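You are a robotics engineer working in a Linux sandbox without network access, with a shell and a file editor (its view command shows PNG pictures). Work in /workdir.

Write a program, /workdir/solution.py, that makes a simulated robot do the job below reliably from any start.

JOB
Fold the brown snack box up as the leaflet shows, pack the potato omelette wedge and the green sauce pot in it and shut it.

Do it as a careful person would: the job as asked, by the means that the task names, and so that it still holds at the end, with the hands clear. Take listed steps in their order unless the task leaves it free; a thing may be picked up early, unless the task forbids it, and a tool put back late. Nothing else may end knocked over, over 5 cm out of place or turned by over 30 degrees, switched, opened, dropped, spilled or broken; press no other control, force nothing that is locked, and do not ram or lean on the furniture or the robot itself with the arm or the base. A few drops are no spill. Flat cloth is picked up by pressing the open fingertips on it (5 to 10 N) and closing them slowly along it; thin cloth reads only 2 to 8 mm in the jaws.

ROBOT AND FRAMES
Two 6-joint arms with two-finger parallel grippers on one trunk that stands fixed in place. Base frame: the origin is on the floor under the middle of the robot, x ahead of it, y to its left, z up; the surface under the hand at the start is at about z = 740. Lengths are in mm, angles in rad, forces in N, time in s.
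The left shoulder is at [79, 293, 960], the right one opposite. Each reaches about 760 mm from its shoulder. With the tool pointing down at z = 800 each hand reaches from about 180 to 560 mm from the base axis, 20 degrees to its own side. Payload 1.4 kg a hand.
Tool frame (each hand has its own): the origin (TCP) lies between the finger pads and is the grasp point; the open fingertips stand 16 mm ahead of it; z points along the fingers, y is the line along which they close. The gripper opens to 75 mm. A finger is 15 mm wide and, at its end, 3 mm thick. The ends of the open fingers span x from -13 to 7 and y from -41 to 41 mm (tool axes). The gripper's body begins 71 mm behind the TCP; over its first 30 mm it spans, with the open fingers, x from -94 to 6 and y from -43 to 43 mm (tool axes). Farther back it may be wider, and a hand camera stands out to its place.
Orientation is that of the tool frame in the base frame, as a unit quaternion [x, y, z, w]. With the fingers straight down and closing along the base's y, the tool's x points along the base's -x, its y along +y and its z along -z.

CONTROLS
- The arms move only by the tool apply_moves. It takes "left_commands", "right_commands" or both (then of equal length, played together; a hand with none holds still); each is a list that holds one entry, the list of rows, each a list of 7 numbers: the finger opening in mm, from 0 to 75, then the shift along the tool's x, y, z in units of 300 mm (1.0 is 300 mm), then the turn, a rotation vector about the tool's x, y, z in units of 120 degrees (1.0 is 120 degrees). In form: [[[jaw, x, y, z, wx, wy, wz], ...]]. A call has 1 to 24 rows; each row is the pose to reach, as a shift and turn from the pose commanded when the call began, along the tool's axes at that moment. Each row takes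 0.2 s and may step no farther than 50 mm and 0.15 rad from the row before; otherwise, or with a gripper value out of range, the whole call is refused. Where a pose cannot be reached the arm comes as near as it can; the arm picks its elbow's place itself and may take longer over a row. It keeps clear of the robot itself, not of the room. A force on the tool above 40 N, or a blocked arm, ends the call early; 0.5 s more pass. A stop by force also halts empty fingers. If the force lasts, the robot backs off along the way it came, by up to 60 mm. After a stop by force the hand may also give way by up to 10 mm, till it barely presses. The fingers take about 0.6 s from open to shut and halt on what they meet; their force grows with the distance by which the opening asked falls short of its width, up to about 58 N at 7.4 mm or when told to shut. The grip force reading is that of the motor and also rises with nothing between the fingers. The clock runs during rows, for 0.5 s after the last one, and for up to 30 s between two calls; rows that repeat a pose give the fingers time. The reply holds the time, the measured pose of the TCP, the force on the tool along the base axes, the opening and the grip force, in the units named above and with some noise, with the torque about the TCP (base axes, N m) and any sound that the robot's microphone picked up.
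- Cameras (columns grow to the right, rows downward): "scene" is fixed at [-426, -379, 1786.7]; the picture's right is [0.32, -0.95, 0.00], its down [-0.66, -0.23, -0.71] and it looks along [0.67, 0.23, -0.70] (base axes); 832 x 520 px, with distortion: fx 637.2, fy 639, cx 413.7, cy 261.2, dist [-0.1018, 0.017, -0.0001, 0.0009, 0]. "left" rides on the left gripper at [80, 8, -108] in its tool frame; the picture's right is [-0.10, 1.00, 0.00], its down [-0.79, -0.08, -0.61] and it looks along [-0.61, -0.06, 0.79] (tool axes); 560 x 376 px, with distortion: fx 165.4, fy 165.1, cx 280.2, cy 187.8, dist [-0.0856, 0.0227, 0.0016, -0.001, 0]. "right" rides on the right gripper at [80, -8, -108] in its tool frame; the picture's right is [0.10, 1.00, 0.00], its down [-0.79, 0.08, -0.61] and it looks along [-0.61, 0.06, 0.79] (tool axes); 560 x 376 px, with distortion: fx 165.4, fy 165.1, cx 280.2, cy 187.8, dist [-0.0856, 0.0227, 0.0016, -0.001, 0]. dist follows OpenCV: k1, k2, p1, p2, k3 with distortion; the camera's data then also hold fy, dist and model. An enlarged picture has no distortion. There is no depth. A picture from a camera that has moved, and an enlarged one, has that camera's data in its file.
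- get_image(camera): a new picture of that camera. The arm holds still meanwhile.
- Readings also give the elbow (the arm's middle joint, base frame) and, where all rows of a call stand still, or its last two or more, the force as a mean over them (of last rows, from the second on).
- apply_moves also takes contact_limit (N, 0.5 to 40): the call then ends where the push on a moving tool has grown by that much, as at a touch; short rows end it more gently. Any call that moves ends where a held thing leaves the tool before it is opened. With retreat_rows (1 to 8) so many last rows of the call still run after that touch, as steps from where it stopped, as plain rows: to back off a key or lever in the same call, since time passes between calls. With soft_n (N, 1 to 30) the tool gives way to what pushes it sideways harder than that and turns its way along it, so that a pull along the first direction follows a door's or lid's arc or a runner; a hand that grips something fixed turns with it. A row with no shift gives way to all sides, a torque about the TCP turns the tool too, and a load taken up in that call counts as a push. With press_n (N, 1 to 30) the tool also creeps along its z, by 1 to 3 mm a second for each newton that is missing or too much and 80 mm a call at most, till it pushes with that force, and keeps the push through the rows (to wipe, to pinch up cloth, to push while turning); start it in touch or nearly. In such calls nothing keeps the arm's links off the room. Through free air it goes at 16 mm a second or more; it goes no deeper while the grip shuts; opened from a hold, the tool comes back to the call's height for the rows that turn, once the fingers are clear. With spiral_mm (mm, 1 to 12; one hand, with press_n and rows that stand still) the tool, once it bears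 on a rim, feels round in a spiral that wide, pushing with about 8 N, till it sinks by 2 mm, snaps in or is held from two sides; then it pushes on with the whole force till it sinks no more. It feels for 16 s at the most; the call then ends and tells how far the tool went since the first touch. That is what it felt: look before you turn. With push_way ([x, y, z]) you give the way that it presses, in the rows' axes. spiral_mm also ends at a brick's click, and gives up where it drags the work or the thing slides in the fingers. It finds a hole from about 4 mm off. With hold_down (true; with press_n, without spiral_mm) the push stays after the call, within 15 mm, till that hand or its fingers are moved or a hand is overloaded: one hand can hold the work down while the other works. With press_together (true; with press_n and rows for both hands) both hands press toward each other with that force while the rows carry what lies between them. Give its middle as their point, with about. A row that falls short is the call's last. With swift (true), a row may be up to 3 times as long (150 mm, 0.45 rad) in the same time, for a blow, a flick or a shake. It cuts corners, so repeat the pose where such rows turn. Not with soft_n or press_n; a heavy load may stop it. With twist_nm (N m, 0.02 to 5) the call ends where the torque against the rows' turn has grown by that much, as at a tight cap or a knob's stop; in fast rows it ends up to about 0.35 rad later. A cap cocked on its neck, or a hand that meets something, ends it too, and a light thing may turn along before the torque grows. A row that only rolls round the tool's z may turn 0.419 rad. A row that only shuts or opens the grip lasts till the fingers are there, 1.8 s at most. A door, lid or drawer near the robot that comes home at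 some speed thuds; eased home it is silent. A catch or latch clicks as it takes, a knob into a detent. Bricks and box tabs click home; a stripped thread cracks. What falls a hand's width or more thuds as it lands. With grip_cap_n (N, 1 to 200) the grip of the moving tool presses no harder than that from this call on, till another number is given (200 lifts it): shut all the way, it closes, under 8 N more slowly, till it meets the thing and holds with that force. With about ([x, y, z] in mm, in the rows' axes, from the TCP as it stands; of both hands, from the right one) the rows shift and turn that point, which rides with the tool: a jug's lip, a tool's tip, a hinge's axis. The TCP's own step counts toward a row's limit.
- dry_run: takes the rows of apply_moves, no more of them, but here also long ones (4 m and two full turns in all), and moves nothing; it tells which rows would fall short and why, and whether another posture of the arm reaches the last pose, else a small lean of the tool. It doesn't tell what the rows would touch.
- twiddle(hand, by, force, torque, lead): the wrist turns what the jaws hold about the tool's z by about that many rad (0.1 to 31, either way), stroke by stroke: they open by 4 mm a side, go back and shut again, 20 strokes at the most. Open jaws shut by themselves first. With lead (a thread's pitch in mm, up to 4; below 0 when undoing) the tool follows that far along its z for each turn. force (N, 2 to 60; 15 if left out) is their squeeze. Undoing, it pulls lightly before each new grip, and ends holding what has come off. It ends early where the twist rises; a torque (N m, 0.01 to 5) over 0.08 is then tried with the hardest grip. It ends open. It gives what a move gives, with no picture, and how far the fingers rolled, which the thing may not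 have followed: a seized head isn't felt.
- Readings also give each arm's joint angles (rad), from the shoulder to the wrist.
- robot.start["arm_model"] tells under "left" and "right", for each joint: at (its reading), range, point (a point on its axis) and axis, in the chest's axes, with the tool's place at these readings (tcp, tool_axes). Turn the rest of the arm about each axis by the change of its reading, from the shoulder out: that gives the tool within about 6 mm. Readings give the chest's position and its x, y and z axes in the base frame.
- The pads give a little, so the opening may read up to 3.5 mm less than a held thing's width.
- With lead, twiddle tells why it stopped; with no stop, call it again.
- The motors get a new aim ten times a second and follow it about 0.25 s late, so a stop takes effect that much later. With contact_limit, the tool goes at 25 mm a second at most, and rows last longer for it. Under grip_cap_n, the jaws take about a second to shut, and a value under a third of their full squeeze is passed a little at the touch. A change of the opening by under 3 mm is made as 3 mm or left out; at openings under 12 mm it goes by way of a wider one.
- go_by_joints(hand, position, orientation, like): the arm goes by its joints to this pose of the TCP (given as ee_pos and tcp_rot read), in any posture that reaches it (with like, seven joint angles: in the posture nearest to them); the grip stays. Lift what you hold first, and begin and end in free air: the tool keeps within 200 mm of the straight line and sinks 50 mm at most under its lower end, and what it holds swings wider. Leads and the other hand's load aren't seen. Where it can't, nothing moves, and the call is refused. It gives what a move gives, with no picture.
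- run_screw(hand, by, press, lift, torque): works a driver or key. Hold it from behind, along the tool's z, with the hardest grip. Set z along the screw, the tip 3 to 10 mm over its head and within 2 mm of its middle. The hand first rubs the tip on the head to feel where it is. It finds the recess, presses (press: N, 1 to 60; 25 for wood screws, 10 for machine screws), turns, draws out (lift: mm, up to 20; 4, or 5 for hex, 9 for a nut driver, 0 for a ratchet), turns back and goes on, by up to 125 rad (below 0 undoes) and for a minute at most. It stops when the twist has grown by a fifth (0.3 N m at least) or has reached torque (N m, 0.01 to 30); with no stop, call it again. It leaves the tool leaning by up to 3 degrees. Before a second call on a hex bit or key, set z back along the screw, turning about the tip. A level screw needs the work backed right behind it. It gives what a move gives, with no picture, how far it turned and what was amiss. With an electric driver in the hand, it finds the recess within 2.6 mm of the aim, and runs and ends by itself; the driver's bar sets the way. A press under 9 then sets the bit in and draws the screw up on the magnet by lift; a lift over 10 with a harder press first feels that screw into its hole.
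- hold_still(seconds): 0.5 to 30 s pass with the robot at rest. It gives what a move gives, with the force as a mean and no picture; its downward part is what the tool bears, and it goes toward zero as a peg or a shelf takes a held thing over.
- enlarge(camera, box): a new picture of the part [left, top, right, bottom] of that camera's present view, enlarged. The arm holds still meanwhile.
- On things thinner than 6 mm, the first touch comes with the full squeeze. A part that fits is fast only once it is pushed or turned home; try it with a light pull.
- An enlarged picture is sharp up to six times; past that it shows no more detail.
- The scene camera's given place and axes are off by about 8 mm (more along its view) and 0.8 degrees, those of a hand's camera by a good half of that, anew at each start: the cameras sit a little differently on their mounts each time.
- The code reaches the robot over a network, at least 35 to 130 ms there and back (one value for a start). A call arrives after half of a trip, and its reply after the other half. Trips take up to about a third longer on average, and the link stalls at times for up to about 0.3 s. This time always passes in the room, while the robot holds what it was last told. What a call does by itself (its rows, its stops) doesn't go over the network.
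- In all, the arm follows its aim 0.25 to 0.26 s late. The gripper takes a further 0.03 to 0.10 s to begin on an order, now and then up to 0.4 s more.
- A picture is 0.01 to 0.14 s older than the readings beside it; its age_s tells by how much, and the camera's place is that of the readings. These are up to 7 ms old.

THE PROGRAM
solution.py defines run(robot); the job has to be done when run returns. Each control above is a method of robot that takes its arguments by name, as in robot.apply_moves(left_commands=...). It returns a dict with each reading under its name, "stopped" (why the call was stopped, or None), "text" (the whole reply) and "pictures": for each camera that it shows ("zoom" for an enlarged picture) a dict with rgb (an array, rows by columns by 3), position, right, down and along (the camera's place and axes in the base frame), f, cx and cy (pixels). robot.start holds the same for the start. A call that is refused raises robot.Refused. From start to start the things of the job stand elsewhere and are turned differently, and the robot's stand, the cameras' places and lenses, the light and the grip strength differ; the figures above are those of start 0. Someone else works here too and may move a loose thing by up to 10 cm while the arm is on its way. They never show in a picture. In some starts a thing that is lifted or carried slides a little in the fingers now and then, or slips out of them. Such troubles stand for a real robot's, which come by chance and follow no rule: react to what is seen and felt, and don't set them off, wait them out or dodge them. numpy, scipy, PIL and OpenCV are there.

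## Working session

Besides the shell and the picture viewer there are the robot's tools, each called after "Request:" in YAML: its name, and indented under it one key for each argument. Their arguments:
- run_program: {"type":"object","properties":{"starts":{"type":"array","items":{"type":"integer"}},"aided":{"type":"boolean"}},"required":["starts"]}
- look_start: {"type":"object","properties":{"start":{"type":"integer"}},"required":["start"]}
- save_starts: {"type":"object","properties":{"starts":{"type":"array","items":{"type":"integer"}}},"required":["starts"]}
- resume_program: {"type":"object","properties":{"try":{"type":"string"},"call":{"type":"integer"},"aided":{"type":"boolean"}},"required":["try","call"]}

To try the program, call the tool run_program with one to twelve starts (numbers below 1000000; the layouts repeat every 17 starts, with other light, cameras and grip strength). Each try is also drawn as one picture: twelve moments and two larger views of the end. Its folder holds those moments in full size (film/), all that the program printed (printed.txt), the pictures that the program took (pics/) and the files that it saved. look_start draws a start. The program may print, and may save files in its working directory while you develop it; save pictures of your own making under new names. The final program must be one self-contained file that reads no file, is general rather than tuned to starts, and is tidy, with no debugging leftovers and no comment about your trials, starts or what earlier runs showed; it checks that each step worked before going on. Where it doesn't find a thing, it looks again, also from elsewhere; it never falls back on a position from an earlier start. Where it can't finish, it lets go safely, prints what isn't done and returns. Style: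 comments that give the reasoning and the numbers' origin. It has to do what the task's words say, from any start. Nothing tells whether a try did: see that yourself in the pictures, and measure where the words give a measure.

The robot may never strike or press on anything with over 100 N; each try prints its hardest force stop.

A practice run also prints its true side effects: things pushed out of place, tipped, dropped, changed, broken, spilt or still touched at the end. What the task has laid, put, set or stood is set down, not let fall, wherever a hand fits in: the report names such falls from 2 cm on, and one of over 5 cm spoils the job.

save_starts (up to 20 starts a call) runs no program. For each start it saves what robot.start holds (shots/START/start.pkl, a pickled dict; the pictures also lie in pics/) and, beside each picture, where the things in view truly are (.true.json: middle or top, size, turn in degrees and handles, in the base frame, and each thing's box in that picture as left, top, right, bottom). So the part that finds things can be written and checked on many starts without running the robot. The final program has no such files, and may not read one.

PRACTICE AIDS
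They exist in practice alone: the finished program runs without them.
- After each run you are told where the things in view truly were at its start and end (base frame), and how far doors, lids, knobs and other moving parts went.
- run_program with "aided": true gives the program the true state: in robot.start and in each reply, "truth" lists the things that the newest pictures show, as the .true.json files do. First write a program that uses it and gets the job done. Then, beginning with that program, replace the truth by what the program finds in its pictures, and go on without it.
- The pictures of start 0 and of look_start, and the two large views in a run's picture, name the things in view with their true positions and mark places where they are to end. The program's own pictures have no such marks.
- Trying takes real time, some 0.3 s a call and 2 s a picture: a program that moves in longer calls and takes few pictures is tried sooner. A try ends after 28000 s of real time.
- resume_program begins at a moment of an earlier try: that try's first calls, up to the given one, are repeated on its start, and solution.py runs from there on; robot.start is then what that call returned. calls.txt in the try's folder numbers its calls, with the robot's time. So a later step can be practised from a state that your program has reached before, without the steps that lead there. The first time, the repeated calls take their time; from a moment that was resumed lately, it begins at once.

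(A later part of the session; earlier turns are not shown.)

```bash
cd /workdir; cat src/d_eyes.py
```

```text
# ------------------------------------------------------------------ pictures

def small(d):
    return pose(d[:3], rot(d[3:]))


def colours_of(rgb):
    """Yellowness, redness and brightness; the first two are ratios of the channels, which shade does not change."""
    red, green, blue = np.moveaxis(np.log(cv2.GaussianBlur(rgb.astype('f4'), (0, 0), .7) + 8), -1, 0)
    return np.dstack([2 * green - red - blue, red - green, green])


class View:
    """One picture of a hand camera, with the posture in which it was taken."""

    def __init__(self, picture, arm, mate):
        self.arm, self.q, self.slack = arm, arm.q.copy(), arm.slack(arm.q, arm.way)
        told = pose(picture['position'], nearest_rotation([picture[k] for k in ('right', 'down', 'along')]))
        self.mount = inv(arm.nominal(arm.q)[0] @ CAMERA) @ told
        self.focal = np.array([picture['f'], picture.get('fy', picture['f'])])
        self.centre = np.array([picture['cx'], picture['cy']]) - .5
        self.lens = picture.get('dist', np.zeros(5))
        self.size = np.array(picture['rgb'].shape[1::-1])
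        self.colours = colours_of(picture['rgb'])
        # Spheres that stand for whatever of the robot may be in the way.
        self.spheres = np.r_[hand_points(FINE, arm.tips(), arm.opening), arm_points(mate, mate.tips(), mate.opening)]
        self.radii = np.r_[FINE[:, 3] + 3, ARM_RADII + 15]

    def moved(self, T):
        """The view that this camera would have with the shut fingertips at that pose."""
        view = copy.copy(self)
        view.q, view.slack = self.arm.posture(T)[0], 0
        view.spheres, view.radii = hand_points(FINE, T, 0), FINE[:, 3] + 6
        return view

    def camera(self, errors=None):
        errors = self.arm.errors if errors is None else errors
        return self.arm.real(self.q, errors, self.slack)[0] @ CAMERA @ small(errors[6:12]) @ self.mount

    def pixels(self, points):
        """Project points given in the camera's axes."""
        x, y = np.moveaxis(np.clip(points[..., :2] / np.maximum(points[..., 2:], 1e-3), -2.6, 2.6), -1, 0)
        k1, k2, p1, p2, k3 = self.lens
        r = x * x + y * y
        scale = 1 + r * (k1 + r * (k2 + r * k3)) + 2 * (p1 * y + p2 * x)
        return np.stack([x * scale + p2 * r, y * scale + p1 * r], -1) * self.focal + self.centre

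    def within(self, pixels, margin=2):
        return ((pixels > margin) & (pixels < self.size - 1 - margin)).all(-1)

    def read(self, pixels):
        return cv2.remap(self.colours, pixels.astype('f4'), None, cv2.INTER_LINEAR, borderMode=cv2.BORDER_REPLICATE)

    def unhidden(self, points):
        """Whether the robot leaves the line of sight to these points free."""
        eye = self.camera()[:3, 3]
        rays, offsets = points - eye, self.spheres - eye
        along, length = unit(rays) @ offsets.T, norm(rays)[..., None]
        hit = (along > 0) & (along < length) & ((offsets ** 2).sum(1) - along ** 2 < self.radii ** 2)
        beam = [eye[0] + rays[..., 0] * np.clip((z - eye[2]) / (rays[..., 2] - 1e-9), 0, 1) for z in (793, 859)]
        return ~hit[..., norm(offsets) > 55].any(-1) & (np.minimum(*beam) > 176)

    def sample(self, points):
        """The colours at a grid of points in the base frame, and which of them are in sight."""
        local = apply(inv(self.camera()), points)
        pixels = self.pixels(local)
        return self.read(pixels), self.within(pixels) & (local[..., 2] > 20) & self.unhidden(points)


# Each of these turns yellowness and redness, relative to the card's, into 1 for yes and -1 for no.
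def like_card(yellow, red, light):
    return 1.8 - np.maximum(abs(yellow) / .03, abs(red) / .05)


def like_drawing(yellow, red, light):
    return (yellow + .06) / .025


def like_floor(yellow, red, light):
    return (red - yellow - .18) / .04


def like_pot(yellow, red, light):
    return np.minimum(yellow - .05, -.2 - red) / .08


def like_wedge(yellow, red, light):
    return np.minimum(np.minimum(yellow + red - .11, red - .03), (light + 1.3) / 3) / .05


def like_lit_wedge(yellow, red, light):
    return np.minimum(like_wedge(yellow, red, light), (light + .55) / .15)


def by_colour(test):
    """A gauge tells for a view and a grid of points how well each passes a test, and which are in sight."""
    def gauge(view, points):
        colours, seen = view.sample(points)
        return np.clip(test(*np.moveaxis(colours - view.arm.card, -1, 0)), -1, 1), seen
    return gauge


def agreement(views, gauge, points):
    """The gauge's verdict on a grid of points, as a mean over the views that see them; 0 where none does."""
    verdicts, seen = np.swapaxes([gauge(view, points) for view in views], 0, 1)
    return ((verdicts * seen).sum(0) / np.maximum(seen.sum(0), 1)).astype('f4')


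def table_grid(middle, reach, cell):
    ticks = np.arange(-reach, reach + cell / 2, cell)
    return np.stack(np.meshgrid(middle[0] + ticks, middle[1] + ticks, [TABLE], indexing='ij'), -1)[:, :, 0]


def match(views, gauge, pattern, middle, reach, cell, yaws):
    """Slide and turn a pattern of (x, y, z, weight) over the table; give the best pose and its score.

    The score is 1 where all of the pattern is seen and agrees.
    """
    rim = math.ceil(norm(pattern[:, :2]).max() / cell)
    grid = table_grid(middle, cell * (reach // cell + rim), cell)
    levels = {z: agreement(views, gauge, grid + z * UP) for z in np.unique(pattern[:, 2])}
    best = None, -1
    for yaw in yaws:
        score = 0
        for z, level in levels.items():
            own, kernel = pattern[pattern[:, 2] == z], np.zeros((2 * rim + 1,) * 2, 'f4')
            np.add.at(kernel, tuple(np.rint(own[:, :3] @ turn(z=yaw)[:2].T / cell).astype(int).T + rim), own[:, 3])
            score = score + cv2.matchTemplate(level, kernel, cv2.TM_CCORR) / abs(pattern[:, 3]).sum()
        score = cv2.GaussianBlur(score, (3, 3), .7)
        if score.max() > best[1]:
            peak = np.add(np.unravel_index(score.argmax(), score.shape), rim)
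            best = on_table(*grid[tuple(peak)][:2], yaw), score.max()
    return best


def outline_pattern(polygons, z, band, cell):
    """A pattern that asks for the colour inside the polygons and against it in a band around them."""
    half = math.ceil((max(abs(p[:, :2]).max() for p in polygons) + band) / cell) + 1
    inside = np.zeros((2 * half + 1,) * 2, 'u1')
    for polygon in polygons:
        cv2.fillPoly(inside, [np.rint((polygon[:, 1::-1] / cell + half) * 16).astype(int)], 1, shift=4)
    outside = (cv2.distanceTransform(1 - inside, cv2.DIST_L2, 5) * cell <= band) & (inside == 0)
    cells = np.argwhere(inside | outside)
    return np.c_[(cells - half) * cell, np.full(len(cells), z), 2.0 * inside[tuple(cells.T)] - 1]


def box_pattern(angles):
    """Points all over the panels, at heights rounded to 20 mm."""
    points, frames = [], panel_frames(angles)
    for name, corners in OUTLINES.items():
        grid = np.meshgrid(*(np.arange(low + 4, high, 10) for low, high in zip(corners.min(0), corners.max(0))), [0])
        points.append(apply(frames[name], np.stack(grid, -1).reshape(-1, 3)))
    x, y, z = np.concatenate(points).T
    return np.c_[x, y, 20 * np.round(z / 20), np.ones(len(x))]


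# ------------------------------------------------------------------ the box's edges in a picture

def edge_points(spacing=5):
    """Points along all outlines: panel, the crease that they lie on (0 for a cut edge), x, y, direction."""
    points = []
    for index, (name, corners) in enumerate(OUTLINES.items()):
        own = [k for k, other in enumerate(NAMES) if k and name in (other, PANELS[other][0])]
        for a, b in zip(corners, np.roll(corners, -1, 0)):
            for along in np.linspace(3, norm(b - a) - 3, int(norm(b - a) / spacing)) if norm(b - a) > 12 else ():
                p = a + unit(b - a) * along
                crease = [k for k in own if abs(np.dot(p - PANELS[NAMES[k]][1], PANELS[NAMES[k]][2])) < .1]
                tab = 2 * (p[1] > 188 and 27 < abs(p[0]) < 62)  # the inner wall's two tabs stand out by 2
                points.append((index, max(crease, default=0), p[0], p[1] + tab, *unit(b - a)))
    return np.array(points)


EDGES = edge_points()
EDGE_PANEL, EDGE_CREASE = EDGES[:, :2].astype(int).T


def folded(frames, panels, points):
    return apply(np.array(list(frames.values()))[panels], points[:, None])[:, 0]


def panel_hits(frames, eye, points):
    """For each panel, how far along the line from the eye (0) to each point (1) it is met; inf for a miss."""
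    hits = np.full((len(frames), len(points)), np.inf)
    for k, (name, frame) in enumerate(frames.items()):
        start = apply(inv(frame), eye)
        rays = apply(inv(frame), points) - start
        part = (CARD / 2 - start[2]) / (rays[:, 2] + 1e-9)
        offsets = (start[:2] + part[:, None] * rays[:, :2])[:, None] - OUTLINES[name]
        sides = np.roll(OUTLINES[name], -1, 0) - OUTLINES[name]
        inside = (sides[:, 0] * offsets[..., 1] >= sides[:, 1] * offsets[..., 0]).all(1) & (part > 0)
        hits[k, inside] = part[inside]
    return hits


def silhouette(view, box, angles):
    """The edge points with no card before or behind them: panel, place on the blank, pixel, outward normal."""
    frames, to_camera = panel_frames(angles), inv(view.camera()) @ box
    eye, R = inv(to_camera)[:3, 3], np.array(list(frames.values()))[EDGE_PANEL, :3, :3]
    blank = np.c_[EDGES[:, 2:4], np.full(len(EDGES), CARD / 2)]
    P, along, face = folded(frames, EDGE_PANEL, blank), (R[..., :2] @ EDGES[:, 4:, None])[..., 0], R[..., 2]
    outward, side, reach = np.cross(along, face), unit(np.cross(along, P - eye)), norm(P - eye)
    facing = (side * outward).sum(1)
    side *= np.sign(facing)[:, None]
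    blank[:, 2] += np.sign((side * face).sum(1)) * CARD / 2  # of the card's two faces, the one that shows outermost
    local = apply(to_camera, folded(frames, EDGE_PANEL, blank))
    pixels = view.pixels(local)
    normals = unit((view.pixels(local + along @ to_camera[:3, :3].T) - pixels)[:, ::-1] * [1, -1])
    normals *= np.sign(((view.pixels(local + side @ to_camera[:3, :3].T) - pixels) * normals).sum(1))[:, None]
    bend = np.abs([99] + [angles[name] for name in CREASES])[EDGE_CREASE]
    use = np.flatnonzero((local[:, 2] > 15) & view.within(pixels, 4) & (abs(facing) > .1) & (bend > 25))
    beyond = P[use] + side[use] * np.maximum(2.5, 3 * reach[use] / view.focal[0])[:, None]
    hits = panel_hits(frames, eye, np.r_[beyond, P[use] + side[use] * 1.2]).min(0).reshape(2, -1)
    use = use[np.isinf(hits).all(0) & view.unhidden(apply(box, P[use]))]
    return EDGE_PANEL[use], blank[use], pixels[use], normals[use]


def find_edges(view, pixels, normals, reach):
    """Search along each normal for the step from card to something less yellow: its offset, and if found."""
    steps = np.arange(-reach - 4, reach + 5.0)
    line = pixels[:, None] + steps[:, None] * normals[:, None]
    C = sum(view.read(line + k * normals[:, None, ::-1] * [1, -1]) for k in range(-2, 3)) / 5 - view.arm.card
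    inner, outer = (C[:, :-8] + C[:, 1:-7] + C[:, 2:-6]) / 3, (C[:, 6:-2] + C[:, 7:-1] + C[:, 8:]) / 3
    drop = inner[..., 0] - outer[..., 0]
    # The table is 0.1 less yellow than the card; the robot's black parts are told by their darkness.
    good = (drop > .045) & (abs(inner[..., 0] - .03) < .1) & (inner[..., 2] > -1.2) & (outer[..., 2] > inner[..., 2] - .9)
    strength = good * view.within(line[:, 4:-4]) * np.minimum(drop, .2) * (1 - .4 * (steps[4:-4] / reach) ** 2)
    rows, peak = np.arange(len(C)), strength.argmax(1)
    # Sub-pixel place: how much of the window around the peak has the card's colour.
    profile = (C[rows[:, None], peak[:, None] + np.arange(9)] * ((inner - outer)[rows, peak] * [1, 2, 0])[:, None]).sum(-1)
    low, high = profile[:, 7:].mean(1, keepdims=True), profile[:, :2].mean(1, keepdims=True)
    share = np.clip((profile[:, 1:8] - low) / (high - low + 1e-9), -.2, 1.2)
    return steps[4:-4][peak] + share.sum(1) - 3.5, strength[rows, peak] > 0


# The filter's state: both arms' errors, the box's x, y and yaw, and the creases' angles.
ARM_PART, BOX_PART, ANGLE_PART = (np.arange(18), np.arange(18, 36)), np.arange(36, 39), np.arange(39, 49)
FOUND = .3  # a pattern scores 0.5 to 0.9 on its thing and up to about 0.2 elsewhere
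JITTER = np.array([.3] * 3 + [.0012] * 3)  # what the arm model misses at each picture: mm and rad


class Eyes(Planner):
    """Keeps the estimates of the arms, the box and the things up to date from pictures."""

    def __init__(self, robot):
        super().__init__(robot)
        self.spread = np.diag(np.r_[ERROR_SPREAD, ERROR_SPREAD, [30, 30, 6], [.01] * 10] ** 2)

    def snap(self, arm):
        arm.view = View(self.robot.get_image(camera=arm.name)['pictures'][arm.name], arm, self.other(arm))
        return arm.view

    def state(self):
        return np.r_[self.arms[0].errors, self.arms[1].errors, flat(self.box), [self.angles[n] for n in CREASES]]

    def set_state(self, x):
        for arm, part in zip(self.arms, ARM_PART):
            before = arm.real(arm.q_aim)[0]
            arm.errors = x[part]
            arm.aim = arm.real(arm.q_aim)[0] @ inv(before) @ arm.aim
        self.box, self.angles = on_table(*x[BOX_PART]), dict(zip(CREASES, x[ANGLE_PART]))

    def doubt(self, part, spread):
        self.spread[part, part] += np.square(spread)

    def expect(self, **creases):
        self.angles = {**self.angles, **creases}

    def fit(self, view, reaches=(14, 8, 4, 3)):
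        """One iterated Kalman update from the box's silhouette; gives the edges that agree and those looked for."""
        start, x = np.r_[self.state(), np.zeros(6)], np.r_[self.state(), np.zeros(6)]
        prior = np.diag(np.r_[np.zeros(49), JITTER ** -2.0])
        prior[:49, :49] = np.linalg.inv(self.spread)
        own = ARM_PART[view.arm is self.arms[1]]

        def camera(x):
            return small(x[49:]) @ inv(view.camera(x[own])) @ on_table(*x[BOX_PART])

        def points(x):
            return folded(panel_frames(dict(zip(CREASES, x[ANGLE_PART]))), panels, blank)

        def misses(to_camera, P):
            return ((view.pixels(apply(to_camera, P)) - seen) * normals).sum(1)

        for reach in reaches:
            panels, blank, pixels, normals = silhouette(view, view.camera() @ camera(x), dict(zip(CREASES, x[ANGLE_PART])))
            sought = len(panels)
            if sought < 8:
                return 0, sought
            offsets, found = find_edges(view, pixels, normals, reach)
            panels, blank, normals = panels[found], blank[found], normals[found]
            seen, to_camera, P = pixels[found] + offsets[found, None] * normals, camera(x), points(x)
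            miss, J = misses(to_camera, P), np.zeros((len(P), len(x)))
            for k in np.r_[own, 36:55]:
                moved = x + 1e-5 * (np.arange(len(x)) == k)
                J[:, k] = ((misses(to_camera, points(moved)) if k in ANGLE_PART else misses(camera(moved), P)) - miss) / 1e-5
            step = np.zeros(len(x))
            for scale in reach / 2 / 1.5 ** np.arange(4) + .2:
                # An edge point is good to about 1 px; those far beyond the shrinking scale lose their say.
                weight = 1 / (1 + ((miss + J @ step) / scale) ** 2) ** 2
                information = J.T @ (J * weight[:, None]) + prior
                step = -np.linalg.solve(information, J.T @ (weight * miss) + prior @ (x - start))
            x += step
        self.set_state(x[:49])
        self.spread = np.linalg.inv(information)[:49, :49]
        return (abs(miss + J @ step) < 1.2).sum(), sought

    def telling(self, view, names):
        """The information (per square degree) that the silhouette in a view would give on these creases.

        The box's place in the picture counts as unknown to 2 mm, and ten neighbouring points as one.
        """
        panels, blank, pixels, normals = silhouette(view, self.box, self.angles)
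        count, to_camera = len(names), inv(view.camera()) @ self.box
        if len(panels) < 8:
            return np.zeros((count, count))
        moved = [folded(panel_frames({**self.angles, name: self.angles[name] + 1}), panels, blank) for name in names]
        moved += [folded(panel_frames(self.angles), panels, blank) + way for way in np.eye(3)]
        J = ((view.pixels(apply(to_camera, moved)) - pixels) * normals).sum(-1)[:, view.within(pixels, 20)]
        spread = np.linalg.inv(J @ J.T / 10 + np.diag([1e-4] * count + [.25] * 3))
        return np.linalg.inv(spread[:count, :count])

    def find_blank(self, views):
        # Each camera has its own colour cast, so all colours are taken relative to the card's. The blank
        # covers about a fifth of the table in front of the robot and is the yellowest large thing there.
        for arm in self.arms:
            samples = [view.sample(table_grid((450, 0), 280, 8)) for view in views if view.arm is arm]
            colours = np.concatenate([colours[seen] for colours, seen in samples])
            ranks = np.argsort(colours[:, 0])[int(.87 * len(colours)):int(.95 * len(colours))]
            arm.card = np.median(colours[ranks], 0)
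        pattern = outline_pattern(list(OUTLINES.values()), 0, 0, 8)
        self.box, score = match(views, by_colour(like_card), pattern, (400, -80), 320, 8, range(0, 360, 5))
        return score

    def find_leaflet(self, views):
        """By its three rows of three drawings; w is the height along the leaning sheet."""
        pattern = [(u + du, .452 * w + dy, .892 * w, weight) for w in (50, 140, 222) for dy in (-5, 5)
                   for columns, spots, weight in (((-135, 0, 133), (-16, -8, 0, 8, 16), 1), ((-200, -68, 66, 198), (-6, 6), -1))
                   for u in columns for du in spots]
        pattern += [(u + du, .452 * w, .892 * w, -1) for w in (7, 98, 275) for u in (-135, 0, 133) for du in (-16, -8, 0, 8, 16)]
        leaflet, score = match(views, by_colour(like_drawing), np.array(pattern), (620, -200), 420, 7, range(-200, 20, 3))
        self.leaflet = leaflet if score > FOUND else None
        return score

    def find_table_edge(self, views):
        """The straight line near the box with most of the red floor just before it and least just behind it."""
        grid = table_grid(self.box[:3, 3], 360, 4)
        floor, best = np.maximum(agreement(views, by_colour(like_floor), grid), 0).ravel(), -1
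        for angle in range(-70, 71):
            inward = np.array([cosd(angle), sind(angle)])
            counts, depths = np.histogram((grid[..., :2] @ inward).ravel(), inward @ self.box[:2, 3] + np.arange(-400, 40, 4), weights=floor)
            step = np.correlate(counts, [1] * 5 + [-1] * 5)
            if step.max() > best:
                best, self.edge = step.max(), (inward, depths[step.argmax() + 5])

    def wedge_gauge(self, view, points):
        """The wedge's top is told by its brightness. In shade it is as dark as its sides; there a point counts if both
        ends of the upright through it have the wedge's colour, unless the box is behind, whose shaded card has it too.
        """
        lit, seen = by_colour(like_lit_wedge)(view, points)
        shaded = np.min([by_colour(like_wedge)(view, points - z * UP)[0] for z in (0, HEIGHT['wedge'] - 3)], 0)
        eye, local = (inv(self.box) @ view.camera())[:3, 3], apply(inv(self.box), points).reshape(-1, 3)
        hits = panel_hits(panel_frames(self.angles), eye, local).min(0).reshape(lit.shape)
        return np.where(np.isinf(hits), np.maximum(lit, shaded), lit), seen & (hits > 1)

    def find_thing(self, name, views, middle, reach, base=0):
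        """Look for the pot by its green label or for the wedge; base is the height that it stands on."""
        gauge, yaws, size = (by_colour(like_pot), [0], .8) if name == 'pot' else (self.wedge_gauge, range(0, 360, 3), .95)
        cell = 4 if reach > 150 else 1.5
        pattern = outline_pattern([FOOTPRINT[name] * size], base + HEIGHT[name], 8, cell)
        place, score = match(views, gauge, pattern, middle, reach, cell, yaws)
        self.things.pop(name, None)
        if score > FOUND:
            self.things[name] = shift(place, base * UP)
        return score

    def follow(self, views, shifted=1):
        """Fit the box to new pictures; if its edges are not where they were, search around for it."""
        views = sorted(views, key=lambda view: -len(silhouette(view, self.box, self.angles)[0]))
        self.doubt(BOX_PART, np.multiply([2, 2, .5], shifted))
        before = self.state(), self.spread
        agree, sought = np.sum([self.fit(view) for view in views], 0)
        if agree < .75 * sought:
            first = self.state(), self.spread
            self.set_state(before[0])
            self.spread = before[1].copy()
            self.doubt(BOX_PART, [15, 15, 5])
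            x, y, yaw = flat(self.box)
            self.box = match(views, by_colour(like_card), box_pattern(self.angles), (x, y), 130, 8, yaw + np.arange(-40, 41, 5))[0]
            second = np.sum([self.fit(view, (22, 14, 8, 4, 3)) for view in views], 0)
            if second[0] > 1.15 * agree + 5:
                return second
            self.set_state(first[0])
            self.spread = first[1]
        return agree, sought

    def scan(self, views, name, low, high):
        """Try a crease at all angles in a range, and keep the one whose outline is best borne out."""
        def support(angle):
            total = 0
            for view in views:
                _, _, pixels, normals = silhouette(view, self.box, {**self.angles, name: angle})
                if len(pixels):
                    offsets, found = find_edges(view, pixels, normals, 5)
                    total += (found * 1.6 / (1 + (offsets / 3) ** 2) - .6).sum()
            return total - .02 * abs(angle - self.angles[name])

        self.angles[name] = max(np.arange(low, high + 1, 4.0), key=support)
```

```bash
cd /workdir; cat src/e_strokes.py
```

```text
# ------------------------------------------------------------------ strokes, all in the box frame

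FRONT_WALL = 'front', 'top', 'inner', 'ear+', 'ear-'  # the layers of the finished front wall
X_WAY, Y_WAY = np.eye(3)[:2]


def pointing(roll):
    """Fingers straight down, with the camera's side toward that bearing."""
    return axes(-UP, [cosd(roll), sind(roll), 0])


def level(rolls, leans):
    """Orientations that lean only about the closing direction, so that both fingertips stay at one height."""
    return np.array([pointing(roll) @ turn(y=lean) for roll in rolls for lean in {*leans, *np.negative(leans)}])


def leaning(*leans):
    return np.array([turn(lean * sind(way), -lean * cosd(way)) @ pointing(roll) for lean in leans
                     for way in range(0, 360 if lean else 1, 30) for roll in range(0, 360, 30)])


# Leaning by more than about 46 degrees puts the gripper's body on the table.
ANY = leaning(0, 12, 24, 36, 46)
LEVEL = level(range(0, 360, 15), (0, 15, 28, 40))


def lean(T):
    return np.degrees(np.arccos(np.clip(-T[..., 2, 2], -1, 1)))


def lowest(R):
    """How far the shut fingertips' lowest corner lies under their middle."""
    return 5.5 * abs(R[..., 2, 0]) + 1.5 * abs(R[..., 2, 1])


def above(point, R, floor):
    """Poses at a point, raised where needed so that the fingertips stay above that height."""
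    T = pose(point, R)
    T[..., 2, 3] = np.maximum(T[..., 2, 3], floor + lowest(R))
    return T


def finger_edges(T, jaw):
    """Points on the long edges of both fingers, 31 on each, 2 mm apart from the tip back."""
    z = np.arange(0, 62, 2.0)
    thick, far, near = np.interp(z, [0, 30, 72], [2, 7, 23]), -np.interp(z, [0, 45, 62], [5, 45, 65]), 6 + 0 * z
    return apply(T, np.concatenate([np.c_[x, side * (jaw / 2 + y), -z] for side in (1, -1)
                                    for x, y in ((near, thick), (far, .6 * thick), (near, 0 * z), (far, 0 * z))]))


def to_touch(T, jaw, name, angles, way):
    """Slide poses along a way till the fingers just touch the panel's outside; and how far up the finger."""
    frame = panel_frames(angles)[name]
    X, local = apply(inv(frame), finger_edges(T, jaw)), way @ frame[:3, :3]
    slide = -X[..., 2] / local[2]
    spot = X[..., :2] + slide[..., None] * local[:2]
    slide[~((spot > OUTLINES[name].min(0) - 1) & (spot < OUTLINES[name].max(0) + 1)).all(-1)] = -99
    far = slide.max(-1)
    return shift(T, np.where(far > -99, far, 0)[..., None] * way), slide.argmax(-1) % 31 * 2.0


def holds(spots, states, jaw=50, R=LEVEL):
    """Open fingertips come down on a flat panel and pin it to the table."""
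    T = np.concatenate([above([x, y, 0], R, CARD) for x, y in spots])
    return Strokes([shift(T, 75 * UP)] + [T] * (len(states) - 1), jaw, states, cost=.1 * lean(T))


def slides(angles):
    """Upright fingers meet the card with their pads, which grip it a little better than the table does.

    The narrower the panel under them, the more easily it turns; so both stand along a narrow one if they can.
    """
    narrow = [(x, y, 90) for y in (-93, 93) for x in (0, -30, 30)] + [(0, -267, 90), (112, 0, 0), (-112, 0, 0)]
    options = [(x, y, roll + k + side, abs(k) / 15) for x, y, roll in narrow for k in range(-30, 31, 15) for side in (0, 180)]
    options += [(0, y, roll, 5) for y in (0, -180) for roll in range(0, 360, 15)]
    T = np.array([pose([x, y, CARD], pointing(roll)) for x, y, roll, _ in options])
    return Strokes([shift(T, 75 * UP), T], 70, [angles] * 2, cost=[option[3] for option in options])


def wall_handles(name, angles):
    """The fingers take a standing side wall by its upper half."""
    side = 1 if name == 'wall+' else -1
    R = turn(y=side * (90 - angles[name])) @ level((90, -90), (0, 15, 28, 40))
    T = np.concatenate([pose(apply(panel_frames(angles)[name], [111 * side, y, CARD / 2]), R) for y in (-35, -10, 15)])
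    return Strokes([shift(T, 60 * UP), T], 34, [angles] * 2, (name,), .1 * lean(T))


def pinches(name, angles, tilt):
    """One open finger beside the panel's edge and one behind its crease; then the hand tips up about the latter."""
    crease, width = crease_frame(name)
    # The inner wall's bend is shared by two creases, so it needs more of it to stay up.
    tops = (46, 42) if name == 'inner' and angles['ear+'] < 45 else (46, 42, 37, 31, 25)
    options = [(y, roll, top) for y in (0, -25, 25) for roll in (90, -90) for top in tops]
    paths = []
    for y, roll, top in options:
        T = pose([width + 3.5 - 37.5, y, CARD / 2], turn(y=tilt) @ pointing(roll))
        paths.append([shift(T, 75 * UP), T] + [about([width - 66, y, 0], [0, -rad(k), 0]) @ T for k in (top / 2, top)])
    return Strokes(np.swapaxes(crease @ np.array(paths), 0, 1), 75, [angles] * 4, (name,),
                   [abs(y) / 25 + (46 - top) / 3 for y, _, top in options])


def fold_pose(name, angles, along, R):
    """Shut fingertips behind a panel, a little under its free edge; and the way out of the panel there."""
    crease, width = crease_frame(name)
    crease, angle = panel_frames(angles)[PANELS[name][0]] @ crease, angles[name]
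    radial, bite = np.array([cosd(angle), 0, sind(angle)]), np.interp(angle, [15, 55, 90], [8, 10, 15])
    point = apply(crease, [0, along, CARD / 2] + width * radial - bite * (UP if angle < 80 else radial))
    out = crease[:3, :3] @ ([1, 0, 0] if angle < 115 else [sind(angle), 0, -cosd(angle)])
    return to_touch(above(point, R, 2), 0, name, angles, out)[0], out


def folds(name, angles, along, peak):
    """The fingertips slide under a lifted panel's edge and push it over; their flank must not overhang that edge."""
    out = crease_frame(name)[0][:3, 0]
    X = finger_edges(above([0, 0, -99], ANY, 0), 0)
    overhang = np.subtract(*(np.where(X[..., 2] < z, -X @ out, -99).max(1) for z in (16, 4)))
    R, overhang = ANY[overhang < 2.6], overhang[overhang < 2.6]
    states = [{**angles, name: k} for k in np.maximum([0, 0, 50, 90, 125, peak], angles[name])]
    T = [fold_pose(name, state, along, R)[0] for state in states]
    return Strokes([shift(T[0], 60 * UP + 15 * out)] + T[1:], 0, states, (name,), .05 * lean(R) + 2 * overhang)


def ear_pose(name, angles, R):
    """Shut fingertips behind an ear, low down: higher up they would lean over it and jam it."""
    frame = panel_frames(angles)[name]
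    out = unit(-frame[:3, 2] * [1, 1, 0])
    return *to_touch(pose(apply(frame, [105 if name == 'ear+' else -105, 101.6, 0]), R), 0, name, angles, out), out


def ear_pushes(name, angles, peak):
    states = [{**angles, name: k} for k in np.maximum([-99, -99, 30, 70, 110, peak], angles[name])]
    T, up_finger, out = zip(*(ear_pose(name, state, ANY) for state in states))
    return Strokes([shift(T[0], 60 * UP + 12 * out[0]), *T[1:]], 0, states, (name,),
                   .05 * lean(ANY) + .1 * np.mean(up_finger, 0))


def wall_grips(name, angles):
    """The fingers come down astride a side wall, to the table, and hold it 2 degrees short of upright."""
    side = 1 if name == 'wall+' else -1
    R = turn(y=2 * side) @ level((90, -90), (0, 15, 28, 40))
    T = np.concatenate([above([81 * side, y, 0], R, CARD) for y in (-42, -25)])
    return Strokes([shift(T, 75 * UP), T], 36, [angles] * 2, (name,), .1 * lean(T))


def front_path(angles, x, roll, sideways):
    """The rear fingertip leads the inner wall up, over the ears and down, while the other comes before the front wall.

    Gives (pose, jaw, way out of the inner wall, angles) for each step. The hand ends leaning sideways by that much.
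    """
    front, bend = min(angles['front'], 80), angles['top'] + angles['inner']
    upright = min(max(bend + 10, 40), 150)
    steps = [(f, np.interp(f, [front, 84], [bend, upright])) for f in np.linspace(front, 84, 15)]
    steps += [(np.interp(b, [55, 90, 135, 170], [84, 76, 76, 82]), b) for b in np.linspace(upright, 167, 15)[1:]]
    path = []
    for f, b in steps:
        state = {**angles, 'front': f, 'top': min(b / 4, 20), 'inner': b - min(b / 4, 20)}
        state.update({ear: max(angles[ear], f) for ear in ('ear+', 'ear-')})
        frame, total = panel_frames(state)['inner'], f + b
        point, out = apply(frame, [x, 129 + np.interp(total, [20, 100], [48, 42]), 0]), -frame[:3, 2]
        R = turn(x=-np.interp(total, [60, 120, 170], [48, 40, 0])) @ pointing(roll)
        R = R @ turn(y=sideways * np.interp(total, [60, 170], [0, 1]))
        if total < 180:
            jaw = np.interp(point[2], [45, 95], [0, 52]) if b <= upright else 52
        else:
            jaw = apply(frame, [0, 129, 0])[1] + 11 - point[1]
        jaw *= jaw >= 12  # the gripper makes smaller openings by way of a wide one
        if total < 50:
            out = unit([0, 1, -total / 50])
            point[2] = max(point[2] - np.interp(total, [20, 50], [10, 0]), 3 + lowest(R))
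        T = pose(point + R[:, 1] * np.sign(R[1, 1]) * jaw / 2, R)
        T = to_touch(T, jaw, 'inner', state, out)[0] if total < 180 else shift(T, lowest(R) * UP)
        if front + bend > 125 and b <= upright:
            # An inner wall that is already over gives no purchase, so here the front finger raises the front wall.
            frame, jaw = panel_frames(state)['front'], 66
            R, out = turn(x=f - 88) @ pointing(roll) @ turn(y=sideways), -frame[:3, 2]
            T = pose(apply(frame, [x, 112, -2]) - R[:, 1] * np.sign(R[1, 1]) * jaw / 2, R)
        path.append((T, jaw, out, state))
    return path


def front_strokes(angles, x):
    """The last step is the grip on the front wall, beside which the other hand needs room."""
    options = [(x, roll, sideways) for roll in (0, 180) for sideways in (0, 12, -12, 23, -23, 33, -33)]
    paths = [front_path(angles, *option)[::4] for option in options]
    T = [np.array([path[k][0] for path in paths]) for k in range(len(paths[0]))]
    _, jaws, _, states = zip(*paths[0])
    grip = T[-1].copy()
    grip[:, 1, 3] = 59.5
    return Strokes([shift(T[0], [0, 25, 60]), *T, grip], [0, *jaws, 6], [angles, *states, states[-1]], FRONT_WALL,
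                   [abs(sideways) / 8 for *_, sideways in options], options)


def ridge_presses(angles, x):
    """The flat end of the shut fingers on the front wall's ridge, sloping so that it cannot slip off outward."""
    tilts = [(inward, sideways, roll) for inward in (10, 20, 30) for sideways in range(-30, 31, 10) for roll in (90, -90)]
    T = pose([x, 58, 67], np.array([turn(x=a) @ turn(y=b) @ pointing(roll) for a, b, roll in tilts]))
    state = {**angles, 'front': 90, 'top': 54, 'inner': 126}
    return Strokes([shift(T, 40 * UP), T], 0, [state] * 2, FRONT_WALL + ('wall+', 'wall-'),
                   [abs(a - 20) / 3 + abs(b) / 10 for a, b, _ in tilts])


def front_grips(angles):
    T = np.concatenate([pose([x, 59.5, 30], level((0, 180), (0, 20, 33, 45))) for x in (-35, -10, 15, 35)])
    return Strokes([shift(T, 60 * UP), T], 30, [angles] * 2, FRONT_WALL, .1 * lean(T))


def flap_lifts(angles):
    """The standing flap is the handle by which the lid comes off the table."""
    leans = [0, 15, -15, 30, -30] * 2
    grips = pose([0, -271, CARD / 2], np.array([axes(Y_WAY, X_WAY * (1 if k < 5 else -1)) @ turn(y=a) for k, a in enumerate(leans)]))
    states = [{**angles, 'back': max(b, angles['back']), 'lid': b / 2 or angles['lid'], 'flap': angles['flap'] - .7 * b}
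              for b in (0, 0, 6, 12, 18)]
    T = [panel_frames(state)['flap'] @ grips for state in states]
    return Strokes([shift(T[0], 60 * UP)] + T[1:], 30, states, ('flap', 'lid'), np.abs(leans) / 10)


def lid_pose(angles, R, along):
    """Shut fingertips on the lid's outside, that far from its crease; while it is low, under its far end."""
    frame = panel_frames(angles)['lid']
    point, out = apply(frame, [0, -124 - along, 0]), -frame[:3, 2]
    if angles['back'] + angles['lid'] < 60:
        point, out = apply(frame, [0, -241, 0]) - 18 * UP, -Y_WAY
    return *to_touch(above(point, R, 3), 0, 'lid', angles, out), out


def lid_raises(angles):
    """Pushed from behind, the back wall's crease yields before the lid's and stops at 91 degrees."""
    stages = [(0, 0, 85)] * 2 + [(16, 8, 85), (30, 13, 85), (48, 15, 85), (70, 12, 64), (95, 10, 40)]
    states = [{**angles, 'back': back, 'lid': lid} if back > angles['back'] else angles for back, lid, _ in stages]
    T, up_finger, _ = zip(*(lid_pose(state, ANY, stage[2]) for state, stage in zip(states, stages)))
    return Strokes([shift(T[0], [0, -45, 20]), *T[1:]], 0, states, ('flap', 'lid'), .2 * np.mean(up_finger, 0) + .03 * lean(ANY))


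def flap_hooks(angles):
    """The fingers come down before the flap's edge and draw it back, so that it does not hang over the opening."""
    R = ANY[lean(ANY) < 30]
    X = finger_edges(pose([0, 0, 0], R), 0)
    flank = -np.where(abs(X[..., 2] - 25) < 4, X[..., 1], 99).min(1)
    states = [{**angles, 'back': min(k, angles['back'])} for k in (99, 99, 99, 78, 68, 66 - angles['lid'] / 2)]
    T = [pose(apply(panel_frames(state)['flap'], [0, -294.6, CARD / 2]) - 25 * UP + np.outer(flank, Y_WAY), R) for state in states]
    return Strokes([shift(T[0], [0, 12, 45]), shift(T[1], [0, 12, 0]), *T[2:]], 0, states, ('flap',), .2 * flank + .03 * lean(R))


# While the lid goes down: its angle, where it is pushed, and the flap's angle that clears the front wall.
SHUTTING = (28, 80, 0), (46, 65, 0), (53, 65, 108), (60, 65, 116), (67, 65, 114), (74, 65, 110), (90, 65, 0)


def lid_closes(angles):
    states = [angles] * 2 + [{**angles, 'back': 91, 'lid': max(lid, angles['lid'])} for lid, _, _ in [(angles['lid'] + 3, 0, 0), *SHUTTING]]
    T, up_finger, out = zip(*(lid_pose(state, ANY, along) for state, along in zip(states, [100, 100, 95] + [s[1] for s in SHUTTING])))
    return Strokes([shift(T[0], 25 * out[0] + 20 * UP), *T[1:]], 0, states, ('lid', 'flap', 'back'),
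                   .4 * np.mean(up_finger, 0) + .03 * lean(ANY))


def flap_tucks(angles):
    """The fingertips first stand before the front wall as a stop for the box, then push the flap in behind that wall."""
    states = [{**angles, 'back': 91, 'lid': lid, 'flap': flap or angles['flap']} for lid, _, flap in SHUTTING[1:-1]]
    T = []
    for state in states:
        frame = panel_frames(state)['flap']
        T.append(to_touch(above(apply(frame, [0, -280.6, 0]), ANY, 68), 0, 'flap', state, -frame[:3, 2])[0])
    stop = pose([0, 66, 50], ANY)
    return Strokes([shift(stop, [0, 15, 40]), stop, *T], 0, [angles] * 2 + states, ('flap',) + FRONT_WALL,
                   .1 * abs(lean(ANY) - 36) + 10 * (ANY[:, 1, 2] + 1))


def grasps(name):
    """Hand poses in a thing's frame: the fingertips 4 mm above its underside, across the wedge's straight sides."""
    rolls, height = (range(0, 360, 15), 22) if name == 'pot' else ((0, 15, -15, 180, 195, 165), 13)
    R = level(rolls, (0, 15, 28, 36, 44, 50))
    return pose(height * UP - R[:, :, 2] * ((height - 4 - lowest(R)) / R[:, 2, 2])[:, None], R)


def rakes(top, way, angles):
    """Shut fingertips on a thing's top draw it along; with the camera to one side they can lean and reach farthest."""
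    T = above(top, leaning(36, 46, 54, 61), top[2])
    return Strokes([shift(T, 50 * UP), T, shift(T, way), shift(T, way + 50 * UP)], 0, [angles] * 4, cost=.05 * lean(T))
```

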